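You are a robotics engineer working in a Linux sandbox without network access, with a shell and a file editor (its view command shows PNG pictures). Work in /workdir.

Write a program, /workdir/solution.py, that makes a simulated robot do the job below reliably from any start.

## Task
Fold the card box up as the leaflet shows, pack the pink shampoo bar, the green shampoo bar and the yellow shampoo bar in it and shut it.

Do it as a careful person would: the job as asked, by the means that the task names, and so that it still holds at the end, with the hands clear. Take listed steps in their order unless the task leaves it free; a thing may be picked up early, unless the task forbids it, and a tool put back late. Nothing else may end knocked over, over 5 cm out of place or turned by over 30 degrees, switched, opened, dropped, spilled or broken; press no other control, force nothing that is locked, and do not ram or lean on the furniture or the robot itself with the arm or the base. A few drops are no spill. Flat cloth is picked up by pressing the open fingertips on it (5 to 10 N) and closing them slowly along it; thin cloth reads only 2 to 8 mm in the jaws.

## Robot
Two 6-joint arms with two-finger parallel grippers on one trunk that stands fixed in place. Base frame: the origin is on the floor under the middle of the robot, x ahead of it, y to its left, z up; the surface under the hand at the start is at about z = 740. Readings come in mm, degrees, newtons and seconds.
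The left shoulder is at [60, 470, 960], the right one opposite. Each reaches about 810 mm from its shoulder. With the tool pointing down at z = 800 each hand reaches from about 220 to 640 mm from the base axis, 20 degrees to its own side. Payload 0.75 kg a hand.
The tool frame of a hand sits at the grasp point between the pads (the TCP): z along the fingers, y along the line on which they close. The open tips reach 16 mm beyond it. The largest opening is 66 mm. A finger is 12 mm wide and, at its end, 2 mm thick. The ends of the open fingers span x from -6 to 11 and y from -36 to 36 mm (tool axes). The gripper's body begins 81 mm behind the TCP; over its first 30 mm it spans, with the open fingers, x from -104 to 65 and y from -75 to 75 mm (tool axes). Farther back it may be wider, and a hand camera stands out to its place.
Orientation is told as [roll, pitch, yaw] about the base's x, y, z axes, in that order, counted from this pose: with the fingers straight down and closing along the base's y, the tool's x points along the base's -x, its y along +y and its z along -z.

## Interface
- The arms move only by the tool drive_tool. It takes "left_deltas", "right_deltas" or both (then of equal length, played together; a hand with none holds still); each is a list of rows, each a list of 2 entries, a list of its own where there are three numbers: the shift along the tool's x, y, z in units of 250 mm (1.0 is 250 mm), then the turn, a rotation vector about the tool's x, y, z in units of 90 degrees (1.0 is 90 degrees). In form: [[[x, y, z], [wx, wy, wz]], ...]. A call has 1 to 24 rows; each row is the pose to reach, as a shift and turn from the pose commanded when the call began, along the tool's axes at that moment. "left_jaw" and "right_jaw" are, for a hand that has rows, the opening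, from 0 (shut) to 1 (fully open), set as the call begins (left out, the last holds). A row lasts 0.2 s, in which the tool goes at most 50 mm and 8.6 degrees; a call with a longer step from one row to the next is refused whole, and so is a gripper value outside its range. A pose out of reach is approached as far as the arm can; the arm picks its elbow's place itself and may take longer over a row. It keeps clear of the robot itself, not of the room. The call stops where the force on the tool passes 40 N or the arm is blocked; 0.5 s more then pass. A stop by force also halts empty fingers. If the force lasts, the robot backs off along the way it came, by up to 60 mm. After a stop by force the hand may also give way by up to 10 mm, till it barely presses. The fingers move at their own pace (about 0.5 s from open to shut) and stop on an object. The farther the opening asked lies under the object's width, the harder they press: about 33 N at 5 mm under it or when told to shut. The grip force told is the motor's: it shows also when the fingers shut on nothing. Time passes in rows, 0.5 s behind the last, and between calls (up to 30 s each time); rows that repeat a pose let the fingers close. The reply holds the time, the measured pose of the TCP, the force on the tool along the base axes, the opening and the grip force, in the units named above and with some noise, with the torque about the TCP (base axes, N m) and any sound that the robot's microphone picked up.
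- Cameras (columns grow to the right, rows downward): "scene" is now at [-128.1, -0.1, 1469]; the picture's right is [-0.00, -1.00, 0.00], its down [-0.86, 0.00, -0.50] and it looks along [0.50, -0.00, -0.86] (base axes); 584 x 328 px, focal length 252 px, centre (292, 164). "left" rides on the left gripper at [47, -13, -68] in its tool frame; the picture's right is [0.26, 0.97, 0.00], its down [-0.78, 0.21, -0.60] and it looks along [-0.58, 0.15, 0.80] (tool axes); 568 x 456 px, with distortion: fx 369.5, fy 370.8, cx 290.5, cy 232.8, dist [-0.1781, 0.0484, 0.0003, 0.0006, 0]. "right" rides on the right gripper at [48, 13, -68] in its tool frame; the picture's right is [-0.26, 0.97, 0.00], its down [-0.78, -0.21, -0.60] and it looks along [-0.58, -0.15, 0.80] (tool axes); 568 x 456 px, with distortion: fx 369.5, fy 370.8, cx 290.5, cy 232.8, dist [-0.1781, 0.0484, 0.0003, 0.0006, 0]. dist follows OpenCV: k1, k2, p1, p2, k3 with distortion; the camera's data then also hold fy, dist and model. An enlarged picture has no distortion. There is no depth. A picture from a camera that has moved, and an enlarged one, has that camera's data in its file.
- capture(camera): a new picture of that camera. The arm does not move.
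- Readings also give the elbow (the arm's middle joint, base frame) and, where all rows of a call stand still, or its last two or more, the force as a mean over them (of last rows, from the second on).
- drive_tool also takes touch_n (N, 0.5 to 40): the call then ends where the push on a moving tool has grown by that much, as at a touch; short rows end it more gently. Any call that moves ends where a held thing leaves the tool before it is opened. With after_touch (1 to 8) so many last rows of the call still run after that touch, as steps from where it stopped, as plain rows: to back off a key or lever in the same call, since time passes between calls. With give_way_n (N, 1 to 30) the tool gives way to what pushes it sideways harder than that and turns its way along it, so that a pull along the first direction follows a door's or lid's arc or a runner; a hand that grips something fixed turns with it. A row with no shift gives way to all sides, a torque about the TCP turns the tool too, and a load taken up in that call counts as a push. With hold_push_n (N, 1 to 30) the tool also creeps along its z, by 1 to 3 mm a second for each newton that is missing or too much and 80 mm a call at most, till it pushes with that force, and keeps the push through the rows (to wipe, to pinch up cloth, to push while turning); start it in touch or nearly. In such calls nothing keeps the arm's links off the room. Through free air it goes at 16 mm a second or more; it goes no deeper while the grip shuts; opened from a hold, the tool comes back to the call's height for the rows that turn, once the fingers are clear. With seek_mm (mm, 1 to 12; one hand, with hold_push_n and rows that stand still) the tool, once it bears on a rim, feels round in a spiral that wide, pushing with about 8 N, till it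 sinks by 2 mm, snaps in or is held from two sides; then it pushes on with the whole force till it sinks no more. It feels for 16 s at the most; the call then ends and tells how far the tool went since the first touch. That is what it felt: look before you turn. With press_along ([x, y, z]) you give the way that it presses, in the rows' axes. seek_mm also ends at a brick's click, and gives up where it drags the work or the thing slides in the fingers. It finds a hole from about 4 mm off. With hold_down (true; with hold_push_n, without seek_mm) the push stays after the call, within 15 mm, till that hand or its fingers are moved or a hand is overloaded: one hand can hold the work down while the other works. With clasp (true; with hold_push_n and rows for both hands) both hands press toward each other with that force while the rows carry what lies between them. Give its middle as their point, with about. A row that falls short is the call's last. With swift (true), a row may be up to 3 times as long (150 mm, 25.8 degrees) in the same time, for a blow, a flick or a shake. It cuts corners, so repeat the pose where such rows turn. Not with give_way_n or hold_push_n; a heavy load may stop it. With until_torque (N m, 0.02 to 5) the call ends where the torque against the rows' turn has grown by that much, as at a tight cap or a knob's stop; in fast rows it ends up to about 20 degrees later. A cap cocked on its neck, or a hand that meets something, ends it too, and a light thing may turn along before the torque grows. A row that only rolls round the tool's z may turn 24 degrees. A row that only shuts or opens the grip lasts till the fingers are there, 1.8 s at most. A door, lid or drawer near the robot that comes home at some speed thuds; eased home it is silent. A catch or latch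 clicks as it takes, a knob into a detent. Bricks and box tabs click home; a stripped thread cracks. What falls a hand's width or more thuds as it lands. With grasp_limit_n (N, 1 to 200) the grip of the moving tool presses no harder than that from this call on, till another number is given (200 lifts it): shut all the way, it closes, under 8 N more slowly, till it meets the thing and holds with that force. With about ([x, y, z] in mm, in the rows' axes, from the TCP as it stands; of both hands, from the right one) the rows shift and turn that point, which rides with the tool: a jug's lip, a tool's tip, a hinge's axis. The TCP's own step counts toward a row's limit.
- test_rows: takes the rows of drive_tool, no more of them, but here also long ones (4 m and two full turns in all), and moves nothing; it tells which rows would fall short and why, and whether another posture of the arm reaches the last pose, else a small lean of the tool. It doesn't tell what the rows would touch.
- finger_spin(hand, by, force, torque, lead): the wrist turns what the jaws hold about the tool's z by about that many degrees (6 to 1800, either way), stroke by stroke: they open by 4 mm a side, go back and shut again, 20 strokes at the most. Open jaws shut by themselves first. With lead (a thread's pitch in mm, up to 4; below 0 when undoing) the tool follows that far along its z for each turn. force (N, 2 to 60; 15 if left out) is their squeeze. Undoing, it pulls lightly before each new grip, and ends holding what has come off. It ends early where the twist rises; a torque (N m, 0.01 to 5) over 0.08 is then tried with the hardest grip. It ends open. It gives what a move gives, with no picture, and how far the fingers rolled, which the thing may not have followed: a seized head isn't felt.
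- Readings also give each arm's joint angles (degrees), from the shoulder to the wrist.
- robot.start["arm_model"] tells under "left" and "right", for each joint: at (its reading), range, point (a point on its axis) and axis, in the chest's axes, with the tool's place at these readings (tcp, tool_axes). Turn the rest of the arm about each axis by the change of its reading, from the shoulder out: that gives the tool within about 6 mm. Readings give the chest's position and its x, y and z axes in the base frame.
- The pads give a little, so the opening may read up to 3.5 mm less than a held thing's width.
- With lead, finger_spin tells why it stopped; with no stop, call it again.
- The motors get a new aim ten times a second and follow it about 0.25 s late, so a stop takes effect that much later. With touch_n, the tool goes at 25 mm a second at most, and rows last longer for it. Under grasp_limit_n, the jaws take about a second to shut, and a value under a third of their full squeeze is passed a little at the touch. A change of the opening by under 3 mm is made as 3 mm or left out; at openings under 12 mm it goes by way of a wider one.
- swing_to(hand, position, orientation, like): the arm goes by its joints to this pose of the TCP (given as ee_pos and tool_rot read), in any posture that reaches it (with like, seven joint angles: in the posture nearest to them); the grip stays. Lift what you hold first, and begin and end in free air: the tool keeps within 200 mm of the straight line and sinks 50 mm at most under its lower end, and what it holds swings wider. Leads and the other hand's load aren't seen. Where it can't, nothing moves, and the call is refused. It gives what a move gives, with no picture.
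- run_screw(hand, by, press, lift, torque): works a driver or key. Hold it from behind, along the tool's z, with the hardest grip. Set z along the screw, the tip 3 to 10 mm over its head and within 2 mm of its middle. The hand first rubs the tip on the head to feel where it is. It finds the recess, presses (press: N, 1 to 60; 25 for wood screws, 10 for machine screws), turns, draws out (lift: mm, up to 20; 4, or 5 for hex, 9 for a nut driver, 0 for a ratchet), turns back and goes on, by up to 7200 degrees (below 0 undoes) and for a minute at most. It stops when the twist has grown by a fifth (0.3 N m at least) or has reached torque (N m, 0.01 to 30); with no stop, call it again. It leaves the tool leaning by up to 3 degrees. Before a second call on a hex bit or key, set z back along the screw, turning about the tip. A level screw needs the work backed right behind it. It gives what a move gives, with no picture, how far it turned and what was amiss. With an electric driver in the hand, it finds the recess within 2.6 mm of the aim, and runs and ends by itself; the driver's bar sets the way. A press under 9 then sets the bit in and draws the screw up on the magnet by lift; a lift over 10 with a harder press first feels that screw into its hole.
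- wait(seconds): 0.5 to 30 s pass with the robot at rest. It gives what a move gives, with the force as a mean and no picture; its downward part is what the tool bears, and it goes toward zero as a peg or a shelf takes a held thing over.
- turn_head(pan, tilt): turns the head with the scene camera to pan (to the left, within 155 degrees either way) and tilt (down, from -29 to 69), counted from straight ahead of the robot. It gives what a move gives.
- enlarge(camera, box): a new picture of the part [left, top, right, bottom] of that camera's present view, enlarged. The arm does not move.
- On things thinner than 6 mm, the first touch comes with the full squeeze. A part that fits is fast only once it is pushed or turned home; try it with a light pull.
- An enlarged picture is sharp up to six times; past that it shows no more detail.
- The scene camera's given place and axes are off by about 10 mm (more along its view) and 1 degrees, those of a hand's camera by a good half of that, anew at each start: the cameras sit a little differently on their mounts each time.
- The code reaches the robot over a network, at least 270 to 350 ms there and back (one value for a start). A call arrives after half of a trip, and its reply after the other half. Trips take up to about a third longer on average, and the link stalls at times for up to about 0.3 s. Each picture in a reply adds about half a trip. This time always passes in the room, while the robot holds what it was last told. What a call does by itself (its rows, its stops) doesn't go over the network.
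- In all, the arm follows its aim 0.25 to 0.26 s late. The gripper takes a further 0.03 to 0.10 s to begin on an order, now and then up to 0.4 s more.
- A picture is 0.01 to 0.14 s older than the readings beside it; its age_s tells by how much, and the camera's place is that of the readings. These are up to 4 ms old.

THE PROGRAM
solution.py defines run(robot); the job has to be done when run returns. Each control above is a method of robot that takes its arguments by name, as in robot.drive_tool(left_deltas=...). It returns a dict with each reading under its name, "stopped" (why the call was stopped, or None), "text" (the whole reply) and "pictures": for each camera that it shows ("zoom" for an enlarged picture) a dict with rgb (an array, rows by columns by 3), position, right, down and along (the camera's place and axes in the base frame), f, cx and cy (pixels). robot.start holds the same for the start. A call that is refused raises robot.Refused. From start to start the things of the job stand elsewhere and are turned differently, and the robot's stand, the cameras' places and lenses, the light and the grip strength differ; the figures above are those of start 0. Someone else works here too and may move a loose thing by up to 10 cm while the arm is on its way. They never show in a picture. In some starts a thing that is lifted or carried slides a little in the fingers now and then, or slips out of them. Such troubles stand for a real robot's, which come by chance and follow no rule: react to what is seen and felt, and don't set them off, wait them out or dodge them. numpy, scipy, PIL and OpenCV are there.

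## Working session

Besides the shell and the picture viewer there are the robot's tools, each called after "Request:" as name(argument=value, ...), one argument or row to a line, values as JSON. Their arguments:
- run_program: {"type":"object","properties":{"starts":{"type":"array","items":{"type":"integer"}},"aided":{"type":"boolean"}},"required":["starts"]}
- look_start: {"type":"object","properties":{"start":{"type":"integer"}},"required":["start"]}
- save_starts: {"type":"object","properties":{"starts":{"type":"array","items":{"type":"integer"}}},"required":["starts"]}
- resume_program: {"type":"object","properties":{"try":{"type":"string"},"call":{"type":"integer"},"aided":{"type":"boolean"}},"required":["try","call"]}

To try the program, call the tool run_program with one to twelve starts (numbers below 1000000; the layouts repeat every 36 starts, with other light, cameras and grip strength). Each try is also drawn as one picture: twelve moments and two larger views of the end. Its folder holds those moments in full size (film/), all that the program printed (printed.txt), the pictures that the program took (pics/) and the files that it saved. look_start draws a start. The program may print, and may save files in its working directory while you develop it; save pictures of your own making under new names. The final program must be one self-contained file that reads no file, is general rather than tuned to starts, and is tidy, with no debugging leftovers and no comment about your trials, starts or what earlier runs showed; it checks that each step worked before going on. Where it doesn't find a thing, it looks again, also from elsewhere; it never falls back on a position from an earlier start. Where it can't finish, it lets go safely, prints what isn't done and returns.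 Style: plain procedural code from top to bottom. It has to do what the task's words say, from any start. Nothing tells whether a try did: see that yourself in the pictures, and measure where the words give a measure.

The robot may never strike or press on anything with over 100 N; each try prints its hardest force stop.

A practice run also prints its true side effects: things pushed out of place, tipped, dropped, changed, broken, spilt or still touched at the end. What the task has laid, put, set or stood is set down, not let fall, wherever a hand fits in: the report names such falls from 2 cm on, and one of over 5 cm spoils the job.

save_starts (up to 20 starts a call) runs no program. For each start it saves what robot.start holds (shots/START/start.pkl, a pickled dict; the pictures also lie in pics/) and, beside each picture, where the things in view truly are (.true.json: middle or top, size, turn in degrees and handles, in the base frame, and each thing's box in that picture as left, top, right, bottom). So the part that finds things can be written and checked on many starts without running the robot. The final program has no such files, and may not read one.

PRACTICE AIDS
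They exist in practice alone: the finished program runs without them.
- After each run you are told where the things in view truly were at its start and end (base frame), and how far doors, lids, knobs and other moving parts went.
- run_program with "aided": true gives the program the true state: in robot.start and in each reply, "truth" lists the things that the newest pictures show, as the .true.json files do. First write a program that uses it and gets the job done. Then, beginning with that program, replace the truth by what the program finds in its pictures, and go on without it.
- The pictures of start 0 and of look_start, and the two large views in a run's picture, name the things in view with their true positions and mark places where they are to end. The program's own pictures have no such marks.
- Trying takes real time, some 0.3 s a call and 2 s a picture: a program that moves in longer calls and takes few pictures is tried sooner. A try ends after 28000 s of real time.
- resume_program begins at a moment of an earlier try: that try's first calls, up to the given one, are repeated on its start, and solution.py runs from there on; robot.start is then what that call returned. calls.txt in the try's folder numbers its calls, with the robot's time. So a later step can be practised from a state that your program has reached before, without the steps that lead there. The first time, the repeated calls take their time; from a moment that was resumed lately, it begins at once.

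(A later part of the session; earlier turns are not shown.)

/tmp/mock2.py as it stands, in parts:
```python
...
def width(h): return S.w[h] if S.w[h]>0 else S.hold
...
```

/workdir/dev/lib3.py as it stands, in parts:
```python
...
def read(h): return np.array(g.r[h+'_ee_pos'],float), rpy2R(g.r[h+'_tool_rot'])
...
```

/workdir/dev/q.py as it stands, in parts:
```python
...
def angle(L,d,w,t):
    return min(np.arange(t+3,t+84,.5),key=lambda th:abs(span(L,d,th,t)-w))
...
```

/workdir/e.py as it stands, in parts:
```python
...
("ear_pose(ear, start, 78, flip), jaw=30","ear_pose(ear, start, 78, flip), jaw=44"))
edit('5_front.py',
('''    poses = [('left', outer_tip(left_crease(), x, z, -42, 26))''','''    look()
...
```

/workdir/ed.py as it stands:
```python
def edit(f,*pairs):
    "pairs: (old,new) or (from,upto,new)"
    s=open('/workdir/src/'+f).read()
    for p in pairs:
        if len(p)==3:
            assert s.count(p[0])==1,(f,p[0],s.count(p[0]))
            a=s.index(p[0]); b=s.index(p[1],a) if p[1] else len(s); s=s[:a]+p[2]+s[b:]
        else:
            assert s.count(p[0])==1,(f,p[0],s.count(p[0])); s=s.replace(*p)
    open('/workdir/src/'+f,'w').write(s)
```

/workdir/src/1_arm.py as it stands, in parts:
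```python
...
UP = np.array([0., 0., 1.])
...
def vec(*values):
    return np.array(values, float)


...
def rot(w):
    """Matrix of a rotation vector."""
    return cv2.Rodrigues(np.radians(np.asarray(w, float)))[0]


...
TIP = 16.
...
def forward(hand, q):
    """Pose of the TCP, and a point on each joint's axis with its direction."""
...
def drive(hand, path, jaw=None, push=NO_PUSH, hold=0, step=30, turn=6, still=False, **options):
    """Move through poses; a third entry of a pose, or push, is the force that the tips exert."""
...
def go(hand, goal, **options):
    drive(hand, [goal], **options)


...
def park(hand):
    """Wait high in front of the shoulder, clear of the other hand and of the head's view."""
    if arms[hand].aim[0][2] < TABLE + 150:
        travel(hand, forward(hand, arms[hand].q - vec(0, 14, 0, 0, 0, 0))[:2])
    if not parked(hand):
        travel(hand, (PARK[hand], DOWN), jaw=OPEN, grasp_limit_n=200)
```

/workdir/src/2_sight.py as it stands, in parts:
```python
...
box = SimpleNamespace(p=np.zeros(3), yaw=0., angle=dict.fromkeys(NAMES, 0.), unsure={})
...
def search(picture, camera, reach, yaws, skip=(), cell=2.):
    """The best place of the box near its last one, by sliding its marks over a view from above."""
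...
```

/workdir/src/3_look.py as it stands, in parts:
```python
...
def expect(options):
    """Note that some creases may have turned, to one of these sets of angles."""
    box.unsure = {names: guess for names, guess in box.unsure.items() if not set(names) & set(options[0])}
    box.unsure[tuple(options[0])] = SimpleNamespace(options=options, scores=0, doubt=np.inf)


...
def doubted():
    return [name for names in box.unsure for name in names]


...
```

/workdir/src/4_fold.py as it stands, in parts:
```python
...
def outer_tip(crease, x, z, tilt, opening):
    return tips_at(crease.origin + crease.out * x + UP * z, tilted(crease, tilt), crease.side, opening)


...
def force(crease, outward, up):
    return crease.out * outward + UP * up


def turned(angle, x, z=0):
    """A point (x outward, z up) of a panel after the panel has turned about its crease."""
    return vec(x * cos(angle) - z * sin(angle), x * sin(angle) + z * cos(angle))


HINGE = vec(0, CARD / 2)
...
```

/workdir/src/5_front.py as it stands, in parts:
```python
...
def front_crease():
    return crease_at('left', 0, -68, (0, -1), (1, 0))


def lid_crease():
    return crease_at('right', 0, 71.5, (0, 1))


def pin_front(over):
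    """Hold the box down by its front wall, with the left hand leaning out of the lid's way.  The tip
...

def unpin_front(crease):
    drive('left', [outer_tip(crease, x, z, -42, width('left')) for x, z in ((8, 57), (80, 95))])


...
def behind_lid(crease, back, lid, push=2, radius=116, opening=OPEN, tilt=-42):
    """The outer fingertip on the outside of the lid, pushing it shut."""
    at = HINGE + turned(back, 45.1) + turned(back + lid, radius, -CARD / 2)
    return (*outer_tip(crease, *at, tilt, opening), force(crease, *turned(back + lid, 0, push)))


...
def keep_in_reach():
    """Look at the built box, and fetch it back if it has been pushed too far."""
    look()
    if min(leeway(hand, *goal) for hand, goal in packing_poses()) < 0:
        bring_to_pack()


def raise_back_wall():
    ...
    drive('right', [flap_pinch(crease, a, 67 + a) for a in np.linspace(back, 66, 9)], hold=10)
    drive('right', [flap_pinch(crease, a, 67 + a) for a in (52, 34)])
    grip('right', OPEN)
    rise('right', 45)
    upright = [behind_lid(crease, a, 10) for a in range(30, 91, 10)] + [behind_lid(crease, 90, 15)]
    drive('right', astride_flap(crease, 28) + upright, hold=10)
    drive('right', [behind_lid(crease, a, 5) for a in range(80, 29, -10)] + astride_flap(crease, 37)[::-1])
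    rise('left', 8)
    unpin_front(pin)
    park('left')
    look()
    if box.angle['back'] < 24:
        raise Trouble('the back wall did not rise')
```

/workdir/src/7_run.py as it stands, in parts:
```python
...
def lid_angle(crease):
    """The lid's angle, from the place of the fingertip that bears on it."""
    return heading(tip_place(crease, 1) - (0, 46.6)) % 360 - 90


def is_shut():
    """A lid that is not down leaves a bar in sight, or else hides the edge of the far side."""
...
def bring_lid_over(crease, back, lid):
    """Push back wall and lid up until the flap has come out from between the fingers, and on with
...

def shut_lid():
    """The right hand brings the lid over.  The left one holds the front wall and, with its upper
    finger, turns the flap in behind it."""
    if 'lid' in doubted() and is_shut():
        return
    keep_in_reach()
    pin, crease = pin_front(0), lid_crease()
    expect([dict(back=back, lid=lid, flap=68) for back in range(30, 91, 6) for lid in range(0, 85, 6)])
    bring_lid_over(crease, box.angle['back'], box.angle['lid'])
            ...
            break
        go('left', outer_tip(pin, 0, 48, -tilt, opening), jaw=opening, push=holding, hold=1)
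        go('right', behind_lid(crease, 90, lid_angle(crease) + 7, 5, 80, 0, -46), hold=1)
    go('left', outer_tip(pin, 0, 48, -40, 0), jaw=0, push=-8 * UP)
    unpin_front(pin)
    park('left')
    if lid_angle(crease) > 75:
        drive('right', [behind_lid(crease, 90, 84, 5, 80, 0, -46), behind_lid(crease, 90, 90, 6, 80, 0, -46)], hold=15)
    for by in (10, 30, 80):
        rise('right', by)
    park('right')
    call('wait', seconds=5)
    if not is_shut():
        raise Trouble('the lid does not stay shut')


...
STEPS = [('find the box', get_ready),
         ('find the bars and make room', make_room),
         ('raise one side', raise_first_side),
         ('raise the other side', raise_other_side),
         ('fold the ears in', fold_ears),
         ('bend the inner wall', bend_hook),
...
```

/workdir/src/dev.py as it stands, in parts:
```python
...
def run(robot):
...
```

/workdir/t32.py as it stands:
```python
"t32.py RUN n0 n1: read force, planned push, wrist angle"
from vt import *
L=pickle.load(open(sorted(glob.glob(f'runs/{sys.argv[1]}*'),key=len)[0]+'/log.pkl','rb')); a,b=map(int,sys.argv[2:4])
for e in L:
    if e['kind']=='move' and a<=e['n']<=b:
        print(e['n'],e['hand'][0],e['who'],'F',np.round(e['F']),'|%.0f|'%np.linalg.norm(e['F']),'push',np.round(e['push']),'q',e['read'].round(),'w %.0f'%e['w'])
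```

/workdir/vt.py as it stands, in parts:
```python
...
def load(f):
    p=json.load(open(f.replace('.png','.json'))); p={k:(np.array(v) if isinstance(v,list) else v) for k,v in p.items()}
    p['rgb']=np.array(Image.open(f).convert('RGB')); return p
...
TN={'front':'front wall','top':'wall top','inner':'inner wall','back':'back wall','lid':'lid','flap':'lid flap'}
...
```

```bash
cd /workdir; export OMP_NUM_THREADS=1 OPENBLAS_NUM_THREADS=1
cat > src/x3.py <<'E'


def exp():
    pin, crease = front_crease(), lid_crease()
    drive('left', [outer_tip(pin, 0, 48, -tilt, 9) for tilt in (40, 34, 29)], push=force(pin, -4, -10))
    go('left', outer_tip(pin, 0, 48, -29, 9), push=force(pin, -3, -6))
    for lid in (66, 68, 70, 72, 74):
        go('right', behind_lid(crease, 90, lid, 3, 80, 0, -46))
    go('right', behind_lid(crease, 90, 78, 4, 80, 0, -46))
    for opening, tilt, down in ((9, 38, 6), (0, 44, 4)):
        go('left', outer_tip(pin, 0, 48, -tilt, opening), jaw=opening, push=force(pin, -down / 3, -down))
        go('right', behind_lid(crease, 90, lid_angle(crease) + 7, 5, 80, 0, -46), hold=1)
    for x,z in ((8,57),(25,66),(80,95)):
        go('left', outer_tip(pin, x, z, -42, 0))
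STEPS[12]=('exp',exp)
E
python3 build.py x3 dev last=11 at=093_start170:805
```

```text
resume 093_start170 call 805
2116 lines
```

Request:
resume_program(
  try="093_start170",
  call=805,
  aided=true,
)

```text
start 170: the program ran to its end; ended at 1860 s after 38 calls; force stops 3, the hardest at 40 N; side effects: bar box front is still touched; bar box lid is still touched; bar box flap is still touched; picture: runs/096_start170/film.png
truly, at the start (base frame, mm): card box middle [374.0, -177.0, 741.0], turned -20.0 degrees; shampoo bar middle [335.0, 283.0, 759.0], turned -87.0 degrees; card box inside top [374.0, -175.0, 743.0], turned -20.0 degrees; shampoo bar middle [425.0, 279.0, 759.0], turned -101.0 degrees; shampoo bar middle [515.0, 275.0, 759.0], turned -90.0 degrees; card box left back ear middle [294.0, -48.0, 741.0], turned to 0.0 degrees (shut 90.0, open 0.0); card box left side middle [262.0, -136.0, 741.0], turned to 0.0 degrees (shut 90.0, open 0.0); drying board middle [425.0, 279.0, 744.0], turned -93.0 degrees; card box left lid wing middle [334.0, 35.0, 741.0], turned to 0.0 degrees (shut 90.0, open 0.0); card box back wall middle [406.0, -88.0, 741.0], turned to -0.0 degrees (shut 90.0, open 0.0); card box left front ear middle [229.0, -228.0, 741.0], turned to -0.0 degrees (shut 90.0, open 0.0); card box lid middle [436.0, -4.0, 741.0], turned to 0.0 degrees (shut 90.0, open 0.0); card box lid flap middle [464.0, 76.0, 741.0], turned to 0.0 degrees (shut 90.0, open 0.0); card box front wall middle [342.0, -265.0, 741.0], turned to -0.0 degrees (shut 90.0, open 0.0); card box wall top middle [333.0, -290.0, 741.0], turned to -0.0 degrees (shut 90.0, open 0.0); card box inner wall middle [325.0, -314.0, 741.0], turned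 to 0.0 degrees (shut 90.0, open 0.0)
truly, at the end (base frame, mm): card box middle [400.0, -20.0, 741.0], turned 175.0 degrees; shampoo bar middle [349.0, -9.0, 754.0], turned -95.0 degrees; card box inside top [400.0, -21.0, 743.0], turned 175.0 degrees; shampoo bar middle [401.0, -12.0, 754.0], turned -94.0 degrees; shampoo bar middle [454.0, -18.0, 754.0], turned -94.0 degrees; card box wall top middle [405.0, 49.0, 787.0], turned to 87.4 degrees (shut 90.0, open 0.0); card box inner wall middle [405.0, 45.0, 765.0], turned to 91.7 degrees (shut 90.0, open 0.0); card box lid middle [396.0, -75.0, 837.0], turned to 60.7 degrees (shut 90.0, open 0.0); card box right lid wing middle [306.0, -52.0, 830.0], turned to 92.3 degrees (shut 90.0, open 0.0); card box right side middle [303.0, -12.0, 764.0], turned to 89.1 degrees (shut 90.0, open 0.0); card box right back ear middle [323.0, -81.0, 764.0], turned to 92.1 degrees (shut 90.0, open 0.0); card box back wall middle [393.0, -101.0, 762.0], turned to 63.0 degrees (shut 90.0, open 0.0); card box lid flap middle [400.0, -20.0, 891.0], turned to 60.3 degrees (shut 90.0, open 0.0); card box left lid wing middle [487.0, -66.0, 830.0], turned to 93.4 degrees (shut 90.0, open 0.0); drying board middle [425.0, 279.0, 744.0], turned -93.0 degrees; box leaflet middle [724.0, -86.0, 873.0], turned -78.0 degrees
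truly, parts that move: card box left back ear turns from 90 (shut) to 0 (open) degrees: 0 at the start, -25.5 to 161.4 on the way, 92 at the end; card box left side turns from 90 (shut) to 0 (open) degrees: 0 at the start, 0 to 147.1 on the way, 89.1 at the end; card box left lid wing turns from 90 (shut) to 0 (open) degrees: 0 at the start, 0 to 159.2 on the way, 93.4 at the end; card box back wall turns from 90 (shut) to 0 (open) degrees: -0 at the start, -0.7 to 91.5 on the way, 63 at the end; card box left front ear turns from 90 (shut) to 0 (open) degrees: -0 at the start, -25.1 to 155.2 on the way, 89.6 at the end; card box lid turns from 90 (shut) to 0 (open) degrees: 0 at the start, -0.9 to 73.2 on the way, 60.7 at the end; card box lid flap turns from 90 (shut) to 0 (open) degrees: 0 at the start, 0 to 122.8 on the way, 60.3 at the end; card box front wall turns from 90 (shut) to 0 (open) degrees: -0 at the start, -2.7 to 90.7 on the way, 89.4 at the end
Trying to exp: the right hand was stopped: stopped in row 1 (right hand): the force on the tool passed its limit at 40 N (the readings are from after the stop); the commanded pose is now the measured one.
Trying to exp: the right hand was stopped: stopped in row 1 (right hand): the force on the tool passed its limit at 40 N (the readings are from after the stop); the commanded pose is now the measured one.
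gave up (dev)
```

```bash
cd /workdir; export OMP_NUM_THREADS=1 OPENBLAS_NUM_THREADS=1; cat runs/096*/dbg.txt; python3 mv.py 096_start170 712 860 B L P box;  python3 t32.py 096_start170 712 860 | cut -c1-50
```

```text
805 1788s ==== STEP 11 exp
811 1795s    STOP stopped in row 1 (right hand): the force on the tool passed its limit at 40 N (the readings are from after the
811 1795s TROUBLE the right hand was stopped: stopped in row 1 (right hand): the force on the tool passed its limit at 40 N (the readings are from after the stop); the commanded pose is now the measured one ['exp:2007', 'go:287', 'drive:2049', 'drive:283']
811 1795s > let_go
821 1814s ==== STEP 11 exp
829 1829s    STOP stopped in row 1 (right hand): the force on the tool passed its limit at 40 N (the readings are from after the
829 1829s TROUBLE the right hand was stopped: stopped in row 1 (right hand): the force on the tool passed its limit at 40 N (the readings are from after the stop); the commanded pose is now the measured one ['exp:2008', 'go:287', 'drive:2049', 'drive:283']
829 1829s > let_go
840 1850s ==== STEP 11 exp
843 1860s    STOP stopped in row 15 (right hand): the force on the tool passed its limit at 40 N (the readings are from after th
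843 1860s TROUBLE the right hand was stopped: stopped in row 15 (right hand): the force on the tool passed its limit at 40 N (the readings are from after the stop); the commanded pose is now the measured one ['exp:2007', 'go:287', 'drive:2049', 'drive:283']
843 1860s END F 89 T 87 I 92 B 63 L 61 P 60 s+ 89 w+ 92 f+ 90 b+ 92 s- 89 w- 94 f- 90 b- 92
806 l exp:2004         tip   -5  -70  48.4 err  -5  -6 -1.8 w  8.4 f  0 B 91 L 62 P 91 box 1 2 -0 t0
807 l exp:2005         tip   -5  -70  48.4 err  -5  -6 -1.7 w  8.4 f  0 B 91 L 62 P 91 box 1 2 -0 t0
808 r exp:2007         tip   -0    1  83.8 err  -0   2  3.2 w  0.0 f 16 B 91 L 63 P 90 box 1 2 -0 t0
809 r exp:2007         tip   -0    0  83.5 err  -0   3  5.4 w  0.0 f 16 B 91 L 62 P 89 box 1 2 -0 t0
810 r exp:2007         tip   -0    0  83.1 err  -0   3  7.5 w  0.0 f 16 B 92 L 63 P 88 box 1 2 -0 t0
812 r let_go:1959      tip   -1   -2  83.3 err   1   1  0.9 w 14.0 f  0 B 86 L 73 P 87 box -0 2 -0 t0
813 r let_go:1960      tip   -4   21 113.1 err  -3  -2  6.8 w 14.0 f  0 B 79 L 53 P 66 box -0 2 -0 t0
814 r let_go:1961      tip   -5   23 164.4 err  -3  -0  8.0 w 66.1 f  0 B nan L 46 P 66 box -0 1 -0 t0
816 r let_go:1963      tip   14  410 276.9 err  -1   1  2.9 w 66.1 f  0 B 50 L 38 P nan box -0 1 -0 t0
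817 l let_go:1959      tip   -7  -70  48.9 err   0   2  1.1 w 23.8 f  0 B 50 L 38 P nan box -0 1 -0 t0
818 l let_go:1960      tip   -8  -85  88.3 err  -1   4  9.5 w 23.8 f  0 B nan L 38 P 66 box -0 1 -0 t0
819 l let_go:1961      tip   -9  -87 138.2 err  -2   2  9.4 w 66.1 f  0 B nan L 38 P 66 box -0 1 -0 t0
821 l let_go:1963      tip   29 -530 274.9 err   1   0  0.9 w 66.1 f  0 B 50 L 38 P 66 box -0 1 -0 t0
822 l exp:2004         tip   12  -67  34.5 err  11  -3 -15.5 w 66.1 f  0 B 50 L 38 P nan box -0 1 -0 t0
823 l exp:2005         tip   10  -66  36.6 err  10  -1 -13.5 w 66.1 f  0 B 50 L 38 P nan box -0 1 -0 t0
824 r exp:2007         tip  -22    8  93.0 err -21   9 12.3 w 66.1 f  0 B 91 L 42 P 92 box -26 -22 -0 t0
825 r exp:2007         tip  -22    6  93.3 err -21   8 15.0 w 66.1 f  0 B 91 L 41 P 95 box -26 -24 -0 t0
826 r exp:2007         tip  -23    2  93.7 err -22   6 17.9 w 66.1 f  0 B 91 L 41 P 101 box -26 -28 -0 t0
827 r exp:2007         tip  -23    0  93.8 err -22   5 20.5 w 66.1 f  0 B 91 L 41 P 104 box -26 -30 1 t0
828 r exp:2007         tip  -23   -2  94.2 err -22   3 23.6 w 66.1 f  0 B 91 L 40 P 108 box -27 -33 1 t0
830 r let_go:1959      tip  -26   -6  95.7 err  -2   0  1.6 w 66.1 f  0 B 85 L 45 P 115 box -29 -40 2 t0
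831 r let_go:1960      tip  -24   20 127.4 err  -2  -1 10.4 w 66.1 f  0 B 73 L 57 P 88 box -29 -40 2 t0
832 r let_go:1961      tip  -25   18 176.7 err  -3  -2  9.7 w 66.1 f  0 B 73 L 57 P 87 box -29 -40 2 t0
834 r let_go:1963      tip   16  408 273.2 err   2  -2 -0.8 w 66.1 f  0 B 73 L 57 P 87 box -29 -40 2 t0
835 l let_go:1959      tip  -15  -91  25.7 err  -1   2  3.5 w 66.1 f  0 B 72 L 57 P 80 box -29 -40 2 t0
836 l let_go:1960      tip  -17 -105  62.4 err  -3   2  8.4 w 66.1 f  0 B 49 L 37 P nan box -29 -40 2 t0
837 l let_go:1961      tip  -16 -108 112.7 err  -2  -0  8.8 w 66.1 f  0 B nan L 37 P 68 box -29 -40 2 t0
839 l let_go:1963      tip  -19 -105 236.9 err   0  -0  2.1 w 66.1 f  0 B nan L 37 P 68 box -29 -40 2 t0
840 l let_go:1963      tip   29 -529 275.9 err   1   2  1.9 w 66.1 f  0 B nan L 37 P 68 box -29 -40 2 t0
841 l exp:2004         tip    9  -66  32.4 err   9  -2 -17.6 w 66.1 f  0 B 48 L nan P nan box -33 -19 5 t0
842 l exp:2005         tip    8  -65  34.3 err   8  -1 -15.6 w 66.1 f  0 B 48 L nan P nan box -33 -19 5 t0
806 l exp:2004 F [-5. 16. 18.] |25| push [ -0.  -4
807 l exp:2005 F [-0. 10. 13.] |16| push [-0. -3. 
808 r exp:2007 F [ -9. -16.  17.] |25| push [ 0.  
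809 r exp:2007 F [-10. -18.  21.] |29| push [ 0.  
810 r exp:2007 F [-14. -24.  24.] |36| push [ 0.  
812 r let_go:1959 F [-1. -1. -6.] |6| push [0. 0. 
813 r let_go:1960 F [ 5.  4. -4.] |8| push [0. 0. 
814 r let_go:1961 F [-0.  0. -6.] |6| push [0. 0. 
816 r let_go:1963 F [ 2.  1. -3.] |3| push [0. 0. 
817 l let_go:1959 F [-0. -1. -4.] |4| push [0. 0. 
818 l let_go:1960 F [ 5. -7. -4.] |10| push [0. 0.
819 l let_go:1961 F [ 0.  1. -5.] |5| push [0. 0. 
821 l let_go:1963 F [ 6. -2.  2.] |6| push [0. 0. 
822 l exp:2004 F [-4.  7.  2.] |9| push [ -0.  -4.
823 l exp:2005 F [-3.  3.  0.] |5| push [-0. -3. -
824 r exp:2007 F [ -6. -22.  22.] |31| push [ 0.  
825 r exp:2007 F [ -8. -23.  24.] |34| push [ 0.  
826 r exp:2007 F [ -7. -22.  25.] |34| push [ 0.  
827 r exp:2007 F [ -8. -22.  27.] |36| push [ 0.  
828 r exp:2007 F [ -7. -22.  28.] |36| push [ 0.  
830 r let_go:1959 F [ 3.  1. -3.] |5| push [0. 0. 
831 r let_go:1960 F [ 4.  5. -5.] |8| push [0. 0. 
832 r let_go:1961 F [ 1.  1. -4.] |4| push [0. 0. 
834 r let_go:1963 F [ 4.  0. -0.] |4| push [0. 0. 
835 l let_go:1959 F [ 1. -2. -4.] |4| push [0. 0. 
836 l let_go:1960 F [ 5. -7. -4.] |9| push [0. 0. 
837 l let_go:1961 F [-1.  0. -6.] |6| push [0. 0. 
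839 l let_go:1963 F [ 5. -6. -1.] |7| push [0. 0. 
840 l let_go:1963 F [ 5. -2.  3.] |7| push [0. 0. 
841 l exp:2004 F [-4.  8.  2.] |9| push [ -0.  -4.
842 l exp:2005 F [-3.  3. -1.] |4| push [-0. -3. -
```

```bash
cd /workdir; export OMP_NUM_THREADS=1 OPENBLAS_NUM_THREADS=1
cat > t34.py <<'E'
"flap end in the left tool frame while shutting"
from vt import *
pts=[]
for r in sorted(sum((glob.glob(f'runs/{a}*/log.pkl') for a in sys.argv[1:]),[])):
    L=pickle.load(open(r,'rb')); on=False
    for e in L:
        if e['kind']=='step': on=e['k']==11; left=None; k=0
        if on and e['kind']=='move' and e['box']:
            who=e['who'].split(':')[0]; B=rot(UP*e['est'][1]); now=lambda n:e['now'].get(TN[n],np.nan)
            tv=((vec(*e['box']['centre'])-e['est'][0])@B)[1]
            if who=='pin_front': v0=tv
            if e['hand']=='left': left=e
            if who in('shut_lid','exp') and left and left['w']<30 and left['who'].split(':')[0] in('shut_lid','exp'):
                p,R=forward('left',left['read']+left['offset'])[:2]; k+=1
                b,l,f=now('back'),now('lid'),now('flap')
                if np.isnan(b+l+f) or l>79: continue
                q=HINGE+turned(b,45.1)+turned(b+l,133)+turned(b+l+f,36.7,-1.5)
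                at=e['est'][0]+B@(0,71.5+q[0]+tv-v0,q[1]); d=(at-p)@R; s=np.sign((B@(0,1,0))@R[:,1])
                pts.append((TIP-d[2],s*d[1]-left['w']/2,k,l,f))
P=np.array(pts)
import matplotlib; matplotlib.use('Agg'); import matplotlib.pyplot as pl
pl.figure(figsize=(10,6))
for k,c in ((1,'k'),(2,'r'),(3,'g'),(4,'b')): m=P[:,2]==k; pl.plot(P[m,0],P[m,1],'.'+c,label=str(k))
pl.legend(); pl.grid(); pl.axis('equal'); pl.savefig('m.png',dpi=80)
E
python3 t34.py 086 087 088 089 093 2>&1 | tail -3
```

```text
    import matplotlib; matplotlib.use('Agg'); import matplotlib.pyplot as pl
    ^^^^^^^^^^^^^^^^^
ModuleNotFoundError: No module named 'matplotlib'
```

```bash
cd /workdir; export OMP_NUM_THREADS=1 OPENBLAS_NUM_THREADS=1
python3 - <<'E'
s=open('t34.py').read()
s=s[:s.index('import matplotlib')]+'''
im=np.full((420,900,3),255,np.uint8); X=lambda a,b:(int(150+a*18),int(380-b*18))
for a in range(-5,41,5): cv2.line(im,X(a,-2),X(a,20),(220,)*3); cv2.putText(im,str(a),X(a,-1.8),0,.4,(0,0,0))
for b in range(0,21,5): cv2.line(im,X(-7,b),X(40,b),(220,)*3); cv2.putText(im,str(b),X(-8,b),0,.4,(0,0,0))
for a,b,k,l,f in P: cv2.circle(im,X(a,b),3,{1:(0,0,0),2:(0,0,255),3:(0,160,0)}.get(k,(255,0,0)),-1)
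cv2.imwrite('m.png',im)
'''
open('t34.py','w').write(s)
E
python3 t34.py 086 087 088 089 093 2>&1 | tail -3
```

```text
(no output)
```

View /workdir/m.png

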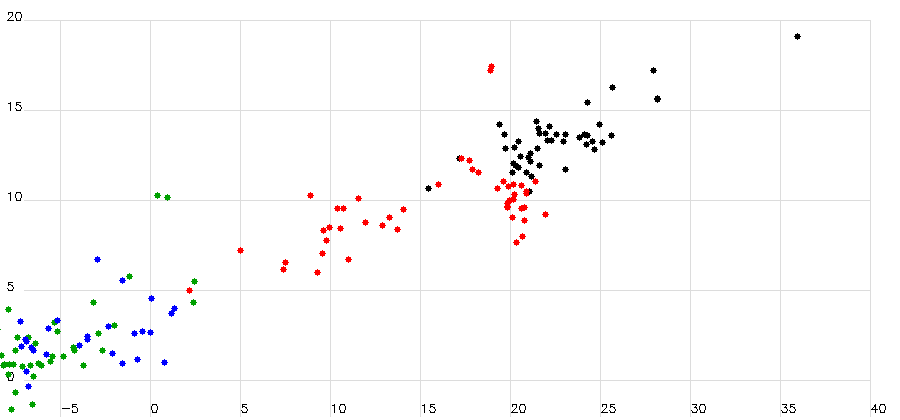

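```bash
cd /workdir; export OMP_NUM_THREADS=1 OPENBLAS_NUM_THREADS=1
cat > src/x3.py <<'E'


def exp():
    pin, crease = front_crease(), lid_crease()
    drive('left', [outer_tip(pin, 0, 48, -tilt, 9) for tilt in (40, 34, 29)], push=force(pin, -4, -10))
    go('left', outer_tip(pin, 0, 48, -31, 16), jaw=16, push=force(pin, -4, -8), hold=1)
    for lid in (66, 69):
        go('right', behind_lid(crease, 90, lid, 3, 80, 0, -46))
    go('left', outer_tip(pin, 0, 48, -33, 10), jaw=10, push=force(pin, -3, -7), hold=1)
    for lid in (74, 78):
        go('right', behind_lid(crease, 90, lid, 4, 80, 0, -46))
    for opening, tilt, down in ((10, 40, 6), (0, 44, 4)):
        go('left', outer_tip(pin, 0, 48, -tilt, opening), jaw=opening, push=force(pin, -down / 3, -down))
        go('right', behind_lid(crease, 90, lid_angle(crease) + 7, 5, 80, 0, -46), hold=1)
    for x,z in ((8,57),(25,66),(80,95)):
        go('left', outer_tip(pin, x, z, -42, 0))
STEPS[12]=('exp',exp)
E
python3 build.py x3 dev last=11 tries=1 at=093_start170:805
cat > t35.py <<'E'
"t35.py RUN n0 n1: moves with angles and read force"
import subprocess,sys,re
a=subprocess.run(['python3','mv.py',*sys.argv[1:4],'B','L','P','box'],capture_output=True,text=True).stdout.splitlines()
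b=subprocess.run(['python3','t32.py',*sys.argv[1:4]],capture_output=True,text=True).stdout.splitlines()
for x,y in zip(a,b): print(re.sub(r' +',' ',x[:6]+x[23:]),re.search(r'\|\d+\|',y).group())
E
```

```text
resume 093_start170 call 805
2119 lines
```

Request:
resume_program(
  try="093_start170",
  call=805,
  aided=true,
)

```text
start 170: the program ran to its end; ended at 1808 s after 16 calls; force stops 0; side effects: bar box lid is still touched; picture: runs/097_start170/film.png
truly, at the start (base frame, mm): card box middle [374.0, -177.0, 741.0], turned -20.0 degrees; shampoo bar middle [335.0, 283.0, 759.0], turned -87.0 degrees; card box inside top [374.0, -175.0, 743.0], turned -20.0 degrees; shampoo bar middle [425.0, 279.0, 759.0], turned -101.0 degrees; shampoo bar middle [515.0, 275.0, 759.0], turned -90.0 degrees; card box left back ear middle [294.0, -48.0, 741.0], turned to 0.0 degrees (shut 90.0, open 0.0); card box left side middle [262.0, -136.0, 741.0], turned to 0.0 degrees (shut 90.0, open 0.0); drying board middle [425.0, 279.0, 744.0], turned -93.0 degrees; card box left lid wing middle [334.0, 35.0, 741.0], turned to 0.0 degrees (shut 90.0, open 0.0); card box back wall middle [406.0, -88.0, 741.0], turned to -0.0 degrees (shut 90.0, open 0.0); card box left front ear middle [229.0, -228.0, 741.0], turned to -0.0 degrees (shut 90.0, open 0.0); card box lid middle [436.0, -4.0, 741.0], turned to 0.0 degrees (shut 90.0, open 0.0); card box lid flap middle [464.0, 76.0, 741.0], turned to 0.0 degrees (shut 90.0, open 0.0); card box front wall middle [342.0, -265.0, 741.0], turned to -0.0 degrees (shut 90.0, open 0.0); card box wall top middle [333.0, -290.0, 741.0], turned to -0.0 degrees (shut 90.0, open 0.0); card box inner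 wall middle [325.0, -314.0, 741.0], turned to 0.0 degrees (shut 90.0, open 0.0)
truly, at the end (base frame, mm): card box middle [330.0, -62.0, 741.0], turned 179.0 degrees; shampoo bar middle [280.0, -58.0, 754.0], turned -91.0 degrees; card box inside top [330.0, -64.0, 743.0], turned 179.0 degrees; shampoo bar middle [332.0, -57.0, 754.0], turned -91.0 degrees; shampoo bar middle [385.0, -61.0, 754.0], turned -91.0 degrees; card box lid middle [330.0, -68.0, 783.0], turned to 93.8 degrees (shut 90.0, open 0.0); card box wall top middle [331.0, 6.0, 787.0], turned to 88.3 degrees (shut 90.0, open 0.0); card box lid flap middle [331.0, -1.0, 762.0], turned to 86.1 degrees (shut 90.0, open 0.0); card box inner wall middle [331.0, 3.0, 765.0], turned to 90.8 degrees (shut 90.0, open 0.0); card box back wall middle [329.0, -134.0, 764.0], turned to 89.0 degrees (shut 90.0, open 0.0); card box front wall middle [331.0, 10.0, 764.0], turned to 89.3 degrees (shut 90.0, open 0.0); card box left lid wing middle [421.0, -67.0, 766.0], turned to 93.5 degrees (shut 90.0, open 0.0); card box left side middle [426.0, -63.0, 764.0], turned to 89.7 degrees (shut 90.0, open 0.0); card box left back ear middle [400.0, -130.0, 764.0], turned to 92.7 degrees (shut 90.0, open 0.0); card box right side middle [233.0, -61.0, 764.0], turned to 89.7 degrees (shut 90.0, open 0.0); drying board middle [425.0, 279.0, 744.0], turned -93.0 degrees
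truly, parts that move: card box left back ear turns from 90 (shut) to 0 (open) degrees: 0 at the start, 0 to 101.5 on the way, 92.7 at the end; card box left side turns from 90 (shut) to 0 (open) degrees: 0 at the start, 0 to 89.7 on the way, 89.7 at the end; card box left lid wing turns from 90 (shut) to 0 (open) degrees: 0 at the start, 0 to 93.5 on the way, 93.5 at the end; card box back wall turns from 90 (shut) to 0 (open) degrees: -0 at the start, -0 to 91 on the way, 89 at the end; card box left front ear turns from 90 (shut) to 0 (open) degrees: -0 at the start, -0 to -0 on the way, -0 at the end; card box lid turns from 90 (shut) to 0 (open) degrees: 0 at the start, 0 to 93.9 on the way, 93.8 at the end; card box lid flap turns from 90 (shut) to 0 (open) degrees: 0 at the start, 0 to 101.5 on the way, 86.1 at the end; card box front wall turns from 90 (shut) to 0 (open) degrees: -0 at the start, -0 to 90.6 on the way, 89.3 at the end
The box is folded, packed and shut.
```

```bash
cd /workdir; export OMP_NUM_THREADS=1 OPENBLAS_NUM_THREADS=1; cat runs/097*/dbg.txt | cut -c1-150; python3 t35.py 097 712 860
```

```text
805 1788s ==== STEP 11 exp
817 1803s    STOP stopped in row 1 (left hand): the held thing left the tool; the commanded pose is now the measured one
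821 1808s END F 89 T 88 I 91 B 89 L 94 P 86 s+ 90 w+ 92 f+ 90 b+ 90 s- 90 w- 94 f- 90 b- 93
806 l tip -5 -70 48.4 err -5 -6 -1.8 w 8.4 f 0 B 91 L 62 P 91 box 1 2 -0 t0 |25|
807 l tip -5 -68 49.0 err -5 -7 -3.0 w 12.9 f 0 B 91 L 61 P 95 box 1 2 -0 t0 |13|
808 r tip -0 -0 82.0 err -0 1 1.4 w 0.0 f 15 B 91 L 65 P 96 box -0 2 -0 t0 |10|
809 r tip -0 -2 78.4 err -0 1 1.6 w 0.0 f 16 B 91 L 68 P 99 box -0 1 -0 t0 |13|
810 l tip -0 -70 40.0 err -0 -6 -10.6 w 12.3 f 8 B 91 L 68 P 97 box 1 1 -0 t0 |11|
811 r tip -0 -4 68.5 err -1 1 -1.6 w 0.0 f 16 B 90 L 76 P 102 box 1 1 -0 t0 |9|
812 r tip -0 -4 61.5 err -0 2 -3.2 w 0.0 f 15 B 89 L 83 P 98 box 1 1 -0 t0 |10|
813 l tip 0 -71 40.8 err 0 -6 -10.2 w 12.9 f 8 B 89 L 83 P 96 box 1 1 -0 t0 |8|
814 r tip -1 -6 48.3 err -1 2 -5.0 w 0.0 f 16 B 89 L 93 P 87 box 1 1 -0 t0 |7|
815 l tip 1 -71 42.7 err 1 -3 -5.1 w 11.2 f 21 B 89 L 94 P 86 box 1 1 -0 t0 |4|
816 r tip -3 -13 46.4 err -3 -4 6.8 w 0.0 f 15 B 90 L 92 P 88 box 1 1 -0 t0 |17|
819 l tip -1 -77 61.2 err -1 -1 4.1 w 0.0 f 5 B 89 L 94 P 86 box 1 1 -0 t0 |5|
820 l tip -2 -89 73.6 err -2 3 7.4 w 0.0 f 5 B 89 L 94 P 86 box 1 1 -0 t0 |9|
821 l tip -3 -144 103.5 err -3 4 8.4 w 0.0 f 5 B 89 L 94 P 86 box 1 1 -0 t0 |8|
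```

```bash
cd /workdir; export OMP_NUM_THREADS=1 OPENBLAS_NUM_THREADS=1
cat > t36.py <<'E'
"pin tip: hover, press, after lid over, after tilt"
from vt import *
rows=[]
for r in sorted(sum((glob.glob(f'runs/{a}*/log.pkl') for a in sys.argv[1:]),[])):
    L=pickle.load(open(r,'rb')); on=False
    for e in L:
        if e['kind']=='step': on=e['k']==11; row=[]
        if on and e['kind']=='move' and e['box'] and e['hand']=='left':
            who=e['who'].split(':')[0]; B=rot(UP*e['est'][1]); now=lambda n:e['now'].get(TN[n],np.nan)
            if who in('pin_front','shut_lid') and len(row)<4:
                p,R=forward('left',e['read']+e['offset'])[:2]
                t=min([(p+R@(0,s*e['w']/2,TIP)-e['est'][0])@B for s in(1,-1)],key=lambda t:t[2]); tv=((vec(*e['box']['centre'])-e['est'][0])@B)[1]
                z=R[:,2]@B; row.append((t[1],t[2],tv,now('lid'),now('flap'),e['w'],np.degrees(np.arctan2(z[1],-z[2]))))
                if len(row)==4: a=np.array(row); rows.append([a[0,0],a[1,0],a[1,1],a[2,0],a[2,1],a[3,0],a[3,1],a[3,2]-a[1,2],a[2,2]-a[1,2],a[3,5],a[3,6],a[3,3],a[3,4]])
R=np.array(rows); R=R[R[:,3].argsort()]
print('high hover z press z tilt z boxshift (press) w tilt L P')
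for r in R: print(' '.join('%6.1f'%x for x in r))
print(R.mean(0).round(1),R.std(0).round(1))
E
python3 t36.py 087 088 089 093
```

```text
high hover z press z tilt z boxshift (press) w tilt L P
 -71.7  -71.2   52.8  -70.9   48.6  -73.2   46.3   -1.0    0.0    8.4   29.1   62.2   90.9
 -69.1  -70.8   54.3  -70.5   48.9  -72.8   46.8   -0.0    0.0    8.4   29.0   62.1   91.1
 -68.7  -70.5   53.6  -70.2   48.8  -70.7   48.0    0.0    0.0    7.0   29.0   62.1   92.1
 -66.8  -70.1   54.6  -69.9   48.9  -69.5   48.4   -0.9    0.0    7.0   29.1   60.6   95.3
 -68.3  -69.9   53.8  -69.7   49.0  -71.1   48.4   -3.0    0.0    8.2   28.8   59.7   97.1
 -68.6  -70.6   53.3  -69.3   48.6  -70.9   47.6   -1.0    0.0    8.4   29.0   61.3   95.0
 -68.0  -71.8   51.1  -69.2   49.2  -70.1   48.1   -2.1    0.0    8.0   29.2   60.0   97.3
 -67.5  -69.7   55.6  -69.2   50.4  -69.5   49.9   -2.0    0.0    7.7   29.1   59.5   97.8
 -68.4  -70.0   52.4  -69.1   49.1  -69.5   48.3   -2.0    0.0    8.5   29.1   59.7   97.7
 -69.6  -68.9   54.3  -69.0   48.3  -68.9   47.6   -2.0    0.0    8.3   29.1   59.7   96.2
 -69.4  -69.4   53.6  -69.0   47.7  -70.8   46.8   -2.9    0.0    9.0   29.1   59.1   99.3
 -68.2  -70.9   52.4  -69.0   49.4  -72.3   47.2   -0.0    1.0    8.8   28.9   62.2   91.5
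 -66.6  -69.7   53.3  -68.8   48.4  -71.0   47.5   -1.0    0.0    7.0   29.0   61.2   93.2
 -67.9  -68.6   53.6  -68.6   49.1  -70.0   48.2   -2.1    0.0    8.0   29.3   60.5   97.5
 -67.9  -69.5   51.7  -68.6   48.2  -70.5   47.5   -2.9    0.0    8.3   29.3   59.8   96.8
 -68.7  -69.5   54.6  -68.6   48.4  -71.3   47.3   -4.0    0.0    8.7   28.9   60.5   96.8
 -69.0  -69.4   51.9  -68.5   49.5  -69.3   48.3   -1.0    0.0    7.0   29.0   61.2   97.5
 -68.2  -70.9   50.8  -68.5   48.6  -70.0   48.3   -1.0    1.0    8.2   29.2   59.8   98.3
 -69.7  -70.0   52.0  -68.4   51.1  -69.0   50.1   -2.0    0.0    7.7   29.3   61.1  101.8
 -69.7  -70.2   53.7  -68.4   50.4  -70.4   49.2   -1.9    0.0    8.3   29.3   60.2  100.5
 -68.1  -71.3   55.2  -68.3   51.8  -66.2   51.1    0.0    0.0    7.2   29.7   61.9  101.6
 -66.8  -69.8   52.6  -68.2   49.2  -69.6   48.3   -1.9    0.0    8.2   29.2   61.0   97.2
 -68.0  -69.4   53.2  -68.2   49.7  -69.6   48.5   -1.0    0.0    7.9   29.1   61.2   94.9
 -68.3  -68.6   53.8  -68.1   49.9  -69.7   48.8   -3.0    0.0    7.9   29.4   60.3  100.5
 -67.5  -69.7   53.6  -68.1   49.3  -69.1   48.3   -2.0   -0.0    8.8   29.1   59.1   97.8
 -68.4  -69.6   53.8  -68.0   51.0  -69.4   50.2   -2.9    0.0    7.6   29.5   59.3   99.2
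 -67.2  -70.8   52.6  -68.0   49.7  -69.2   49.2    0.1    2.0    7.8   29.3   60.9   98.0
 -68.0  -68.4   55.4  -68.0   48.5  -66.6   45.3    1.0    0.0    8.6   29.2   95.5   84.0
 -67.4  -69.6   52.9  -67.9   49.7  -69.0   48.6   -2.0    0.0    7.2   28.7   60.0  100.0
 -65.5  -69.3   52.6  -67.9   49.3  -70.3   47.6   -4.0    0.0    7.3   29.0   60.9   99.7
 -67.1  -69.3   51.8  -67.9   49.0  -70.1   47.7   -3.9    0.0    7.6   29.0   59.2   96.6
 -65.9  -68.8   54.6  -67.3   49.4  -69.8   48.2   -3.0    0.0    8.4   29.2   60.6  100.3
 -67.2  -68.7   54.3  -67.3   51.2  -71.1   49.6   -4.9    0.0    8.0   29.3   59.9  102.6
 -68.3  -68.5   54.8  -67.1   47.9  -70.2   47.2   -4.0    0.0    8.2   29.2   59.2   98.6
 -65.8  -67.7   53.6  -66.9   50.0  -69.4   46.4   -6.0    0.0    8.2   28.9   57.3  103.5
 -66.5  -67.7   53.4  -66.7   48.8  -69.0   47.8   -3.9    0.0    8.0   29.3   59.4   99.4
 -66.6  -68.0   52.7  -65.6   51.2  -67.8   48.2   -5.9    0.0    8.0   29.4   60.3  106.9
[-68.  -69.6  53.4 -68.5  49.4 -69.9  48.1  -2.2   0.1   8.   29.1  61.3  97.4] [1.2 1.  1.1 1.  1.  1.4 1.1 1.6 0.4 0.5 0.2 5.8 4. ]
```

```bash
cd /workdir; export OMP_NUM_THREADS=1 OPENBLAS_NUM_THREADS=1
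python3 - <<'E'
from ed import edit
s=open('src/7_run.py').read()
a=s.index('def shut_lid():'); b=s.index("    for by in (10, 30, 80):")
s=s[:a]+'''def push_lid(crease, angle, push):
    """Push the lid toward an angle, but no harder than a few degrees of lead allow."""
    go('right', behind_lid(crease, 90, min(angle, lid_angle(crease) + 8), push, 80, 0, -46), hold=1)


def tuck_flap(pin, crease):
    """The left hand, which holds the front wall, turns the flap in behind it with its upper finger
    and then makes way for the lid.  It leaves only when the right hand holds the box by the lid."""
    drive('left', [outer_tip(pin, 0, 48, -tilt, 9) for tilt in (40, 34, 29)], push=force(pin, -4, -10))
    go('left', outer_tip(pin, 0, 48, -32, 15), jaw=15, push=force(pin, -4, -8), hold=1)
    push_lid(crease, 68, 3)
    push_lid(crease, 74, 4)
    go('left', outer_tip(pin, 0, 48, -43, 15), push=force(pin, -3, -7), hold=1)
    push_lid(crease, 80, 4)
    go('left', outer_tip(pin, 11, 59, -43, 15), hold=1)
    for _ in range(2):
        push_lid(crease, 89, 6)
    unpin_front(pin, 24)


def shut_lid():
    """The right hand brings the lid over and presses it home, while the left one tucks the flap in."""
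    if 'lid' in doubted() and is_shut():
        return
    keep_in_reach()
    pin, crease = pin_front(0), lid_crease()
    expect([dict(back=back, lid=lid, flap=68) for back in range(30, 91, 6) for lid in range(0, 85, 6)])
    bring_lid_over(crease, box.angle['back'], box.angle['lid'])
    tuck_flap(pin, crease)
    park('left')
    if lid_angle(crease) > 75:
        go('right', behind_lid(crease, 90, 90, 6, 80, 0, -46), hold=15)
'''+s[b:]
open('src/7_run.py','w').write(s)
edit('5_front.py',('''def unpin_front(crease):
    drive('left', [outer_tip(crease, x, z, -42, width('left')) for x, z in ((8, 57), (80, 95))])''','''def unpin_front(crease, back):
    """Draw the left fingers back along their length, then well away from the box."""
    drive('left', [outer_tip(crease, x, z, -42, width('left')) for x, z in ((back, 49 + back), (80, 95))])'''),
('    unpin_front(pin)\n','    unpin_front(pin, 8)\n'))
E
cat > src/x3.py <<'E'


def exp():
    tuck_flap(front_crease(), lid_crease())
STEPS[12]=('exp',exp)
E
python3 build.py x3 dev last=11 tries=1 at=093_start170:805
```

```text
resume 093_start170 call 805
2117 lines
```

Request:
resume_program(
  try="093_start170",
  call=805,
  aided=true,
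)

```text
start 170: the program ran to its end; ended at 1802 s after 10 calls; force stops 0; side effects: bar box lid is still touched; picture: runs/098_start170/film.png
truly, at the start (base frame, mm): card box middle [374.0, -177.0, 741.0], turned -20.0 degrees; shampoo bar middle [335.0, 283.0, 759.0], turned -87.0 degrees; card box inside top [374.0, -175.0, 743.0], turned -20.0 degrees; shampoo bar middle [425.0, 279.0, 759.0], turned -101.0 degrees; shampoo bar middle [515.0, 275.0, 759.0], turned -90.0 degrees; card box left back ear middle [294.0, -48.0, 741.0], turned to 0.0 degrees (shut 90.0, open 0.0); card box left side middle [262.0, -136.0, 741.0], turned to 0.0 degrees (shut 90.0, open 0.0); drying board middle [425.0, 279.0, 744.0], turned -93.0 degrees; card box left lid wing middle [334.0, 35.0, 741.0], turned to 0.0 degrees (shut 90.0, open 0.0); card box back wall middle [406.0, -88.0, 741.0], turned to -0.0 degrees (shut 90.0, open 0.0); card box left front ear middle [229.0, -228.0, 741.0], turned to -0.0 degrees (shut 90.0, open 0.0); card box lid middle [436.0, -4.0, 741.0], turned to 0.0 degrees (shut 90.0, open 0.0); card box lid flap middle [464.0, 76.0, 741.0], turned to 0.0 degrees (shut 90.0, open 0.0); card box front wall middle [342.0, -265.0, 741.0], turned to -0.0 degrees (shut 90.0, open 0.0); card box wall top middle [333.0, -290.0, 741.0], turned to -0.0 degrees (shut 90.0, open 0.0); card box inner wall middle [325.0, -314.0, 741.0], turned to 0.0 degrees (shut 90.0, open 0.0)
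truly, at the end (base frame, mm): card box middle [328.0, -67.0, 741.0], turned -179.0 degrees; shampoo bar middle [278.0, -63.0, 754.0], turned -90.0 degrees; card box inside top [328.0, -68.0, 743.0], turned -179.0 degrees; shampoo bar middle [330.0, -61.0, 754.0], turned -89.0 degrees; shampoo bar middle [384.0, -64.0, 754.0], turned -89.0 degrees; card box lid middle [328.0, -72.0, 783.0], turned to 92.9 degrees (shut 90.0, open 0.0); card box wall top middle [327.0, 2.0, 787.0], turned to 87.2 degrees (shut 90.0, open 0.0); card box lid flap middle [327.0, -5.0, 762.0], turned to 87.1 degrees (shut 90.0, open 0.0); card box inner wall middle [327.0, -2.0, 765.0], turned to 92.0 degrees (shut 90.0, open 0.0); card box back wall middle [328.0, -138.0, 764.0], turned to 90.0 degrees (shut 90.0, open 0.0); card box front wall middle [327.0, 5.0, 764.0], turned to 89.4 degrees (shut 90.0, open 0.0); card box left lid wing middle [419.0, -69.0, 766.0], turned to 93.5 degrees (shut 90.0, open 0.0); card box left side middle [424.0, -66.0, 764.0], turned to 89.7 degrees (shut 90.0, open 0.0); card box left back ear middle [399.0, -132.0, 764.0], turned to 94.4 degrees (shut 90.0, open 0.0); card box right side middle [231.0, -68.0, 764.0], turned to 89.7 degrees (shut 90.0, open 0.0); drying board middle [425.0, 279.0, 744.0], turned -93.0 degrees
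truly, parts that move: card box left back ear turns from 90 (shut) to 0 (open) degrees: 0 at the start, 0 to 94.4 on the way, 94.4 at the end; card box left side turns from 90 (shut) to 0 (open) degrees: 0 at the start, 0 to 89.7 on the way, 89.7 at the end; card box left lid wing turns from 90 (shut) to 0 (open) degrees: 0 at the start, 0 to 93.5 on the way, 93.5 at the end; card box back wall turns from 90 (shut) to 0 (open) degrees: -0 at the start, -0 to 90.7 on the way, 90 at the end; card box left front ear turns from 90 (shut) to 0 (open) degrees: -0 at the start, -0 to -0 on the way, -0 at the end; card box lid turns from 90 (shut) to 0 (open) degrees: 0 at the start, 0 to 92.9 on the way, 92.9 at the end; card box lid flap turns from 90 (shut) to 0 (open) degrees: 0 at the start, 0 to 104.7 on the way, 87.1 at the end; card box front wall turns from 90 (shut) to 0 (open) degrees: -0 at the start, -0 to 90.6 on the way, 89.4 at the end
The box is folded, packed and shut.
```

```bash
cd /workdir; export OMP_NUM_THREADS=1 OPENBLAS_NUM_THREADS=1; cat runs/098*/dbg.txt | cut -c1-150; python3 t35.py 098 712 860; python3 mv.py 093_start151 600 900 L P | grep -n "bring_lid" | tail -1;  python3 mv.py 087_start30 600 900 L P | grep -n "bring_lid" | head -4
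```

```text
805 1788s ==== STEP 11 exp
815 1802s END F 89 T 87 I 92 B 90 L 93 P 87 s+ 90 w+ 92 f+ 90 b+ 90 s- 90 w- 94 f- 90 b- 94
806 l tip -5 -70 48.4 err -5 -6 -1.8 w 8.4 f 0 B 91 L 62 P 91 box 1 2 -0 t0 |25|
807 l tip -5 -68 49.5 err -5 -6 -2.4 w 13.4 f 0 B 91 L 62 P 96 box 1 2 -0 t0 |10|
808 r tip -1 -1 79.4 err -1 2 1.3 w 0.0 f 16 B 91 L 67 P 102 box 1 2 -0 t0 |14|
809 r tip -1 -3 69.3 err -1 2 -1.4 w 0.0 f 15 B 90 L 76 P 105 box 1 2 -0 t0 |9|
810 l tip 5 -66 45.8 err 5 -4 -7.1 w 14.8 f 0 B 90 L 78 P 97 box 3 6 2 t0 |2|
811 r tip 0 -4 56.5 err 0 3 -5.4 w 0.0 f 15 B 88 L 88 P 91 box 3 6 2 t0 |9|
812 l tip 2 -75 64.1 err 2 -1 -0.0 w 15.4 f 0 B 88 L 88 P 91 box 3 6 2 t0 |10|
813 r tip -1 -7 46.7 err -1 1 -2.8 w 0.0 f 15 B 90 L 93 P 87 box 3 6 2 t0 |12|
814 r tip -1 -7 46.6 err -1 1 -2.9 w 0.0 f 15 B 90 L 93 P 87 box 3 6 2 t0 |11|
815 l tip 2 -141 100.8 err 2 1 0.6 w 15.4 f 0 B 90 L 93 P 87 box 3 6 2 t0 |8|
50:689 r bring_lid_o:1907 tip    0    2  86.5 err   0   1  2.2 w  0.0 f 23 L 58 P 61
112:769 r bring_lid_o:1813 tip    2  260 153.9 err   2   2 -3.8 w 66.0 f  0 L -1 P 63
113:770 r bring_lid_o:1815 tip    3  -12 140.3 err   3  -1  0.1 w 65.9 f  0 L 40 P 63
114:771 r bring_lid_o:1816 tip    2   14 113.1 err   2  -2 -1.9 w  0.0 f 25 L 41 P 63
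115:772 r bring_lid_o:1821 tip   -2    2  87.8 err  -2   1  3.5 w  0.0 f 25 L 59 P 61
```

```bash
cd /workdir; python3 build.py x3 dev last=11 tries=1 at=087_start30:772
```

```text
resume 087_start30 call 772
2117 lines
```

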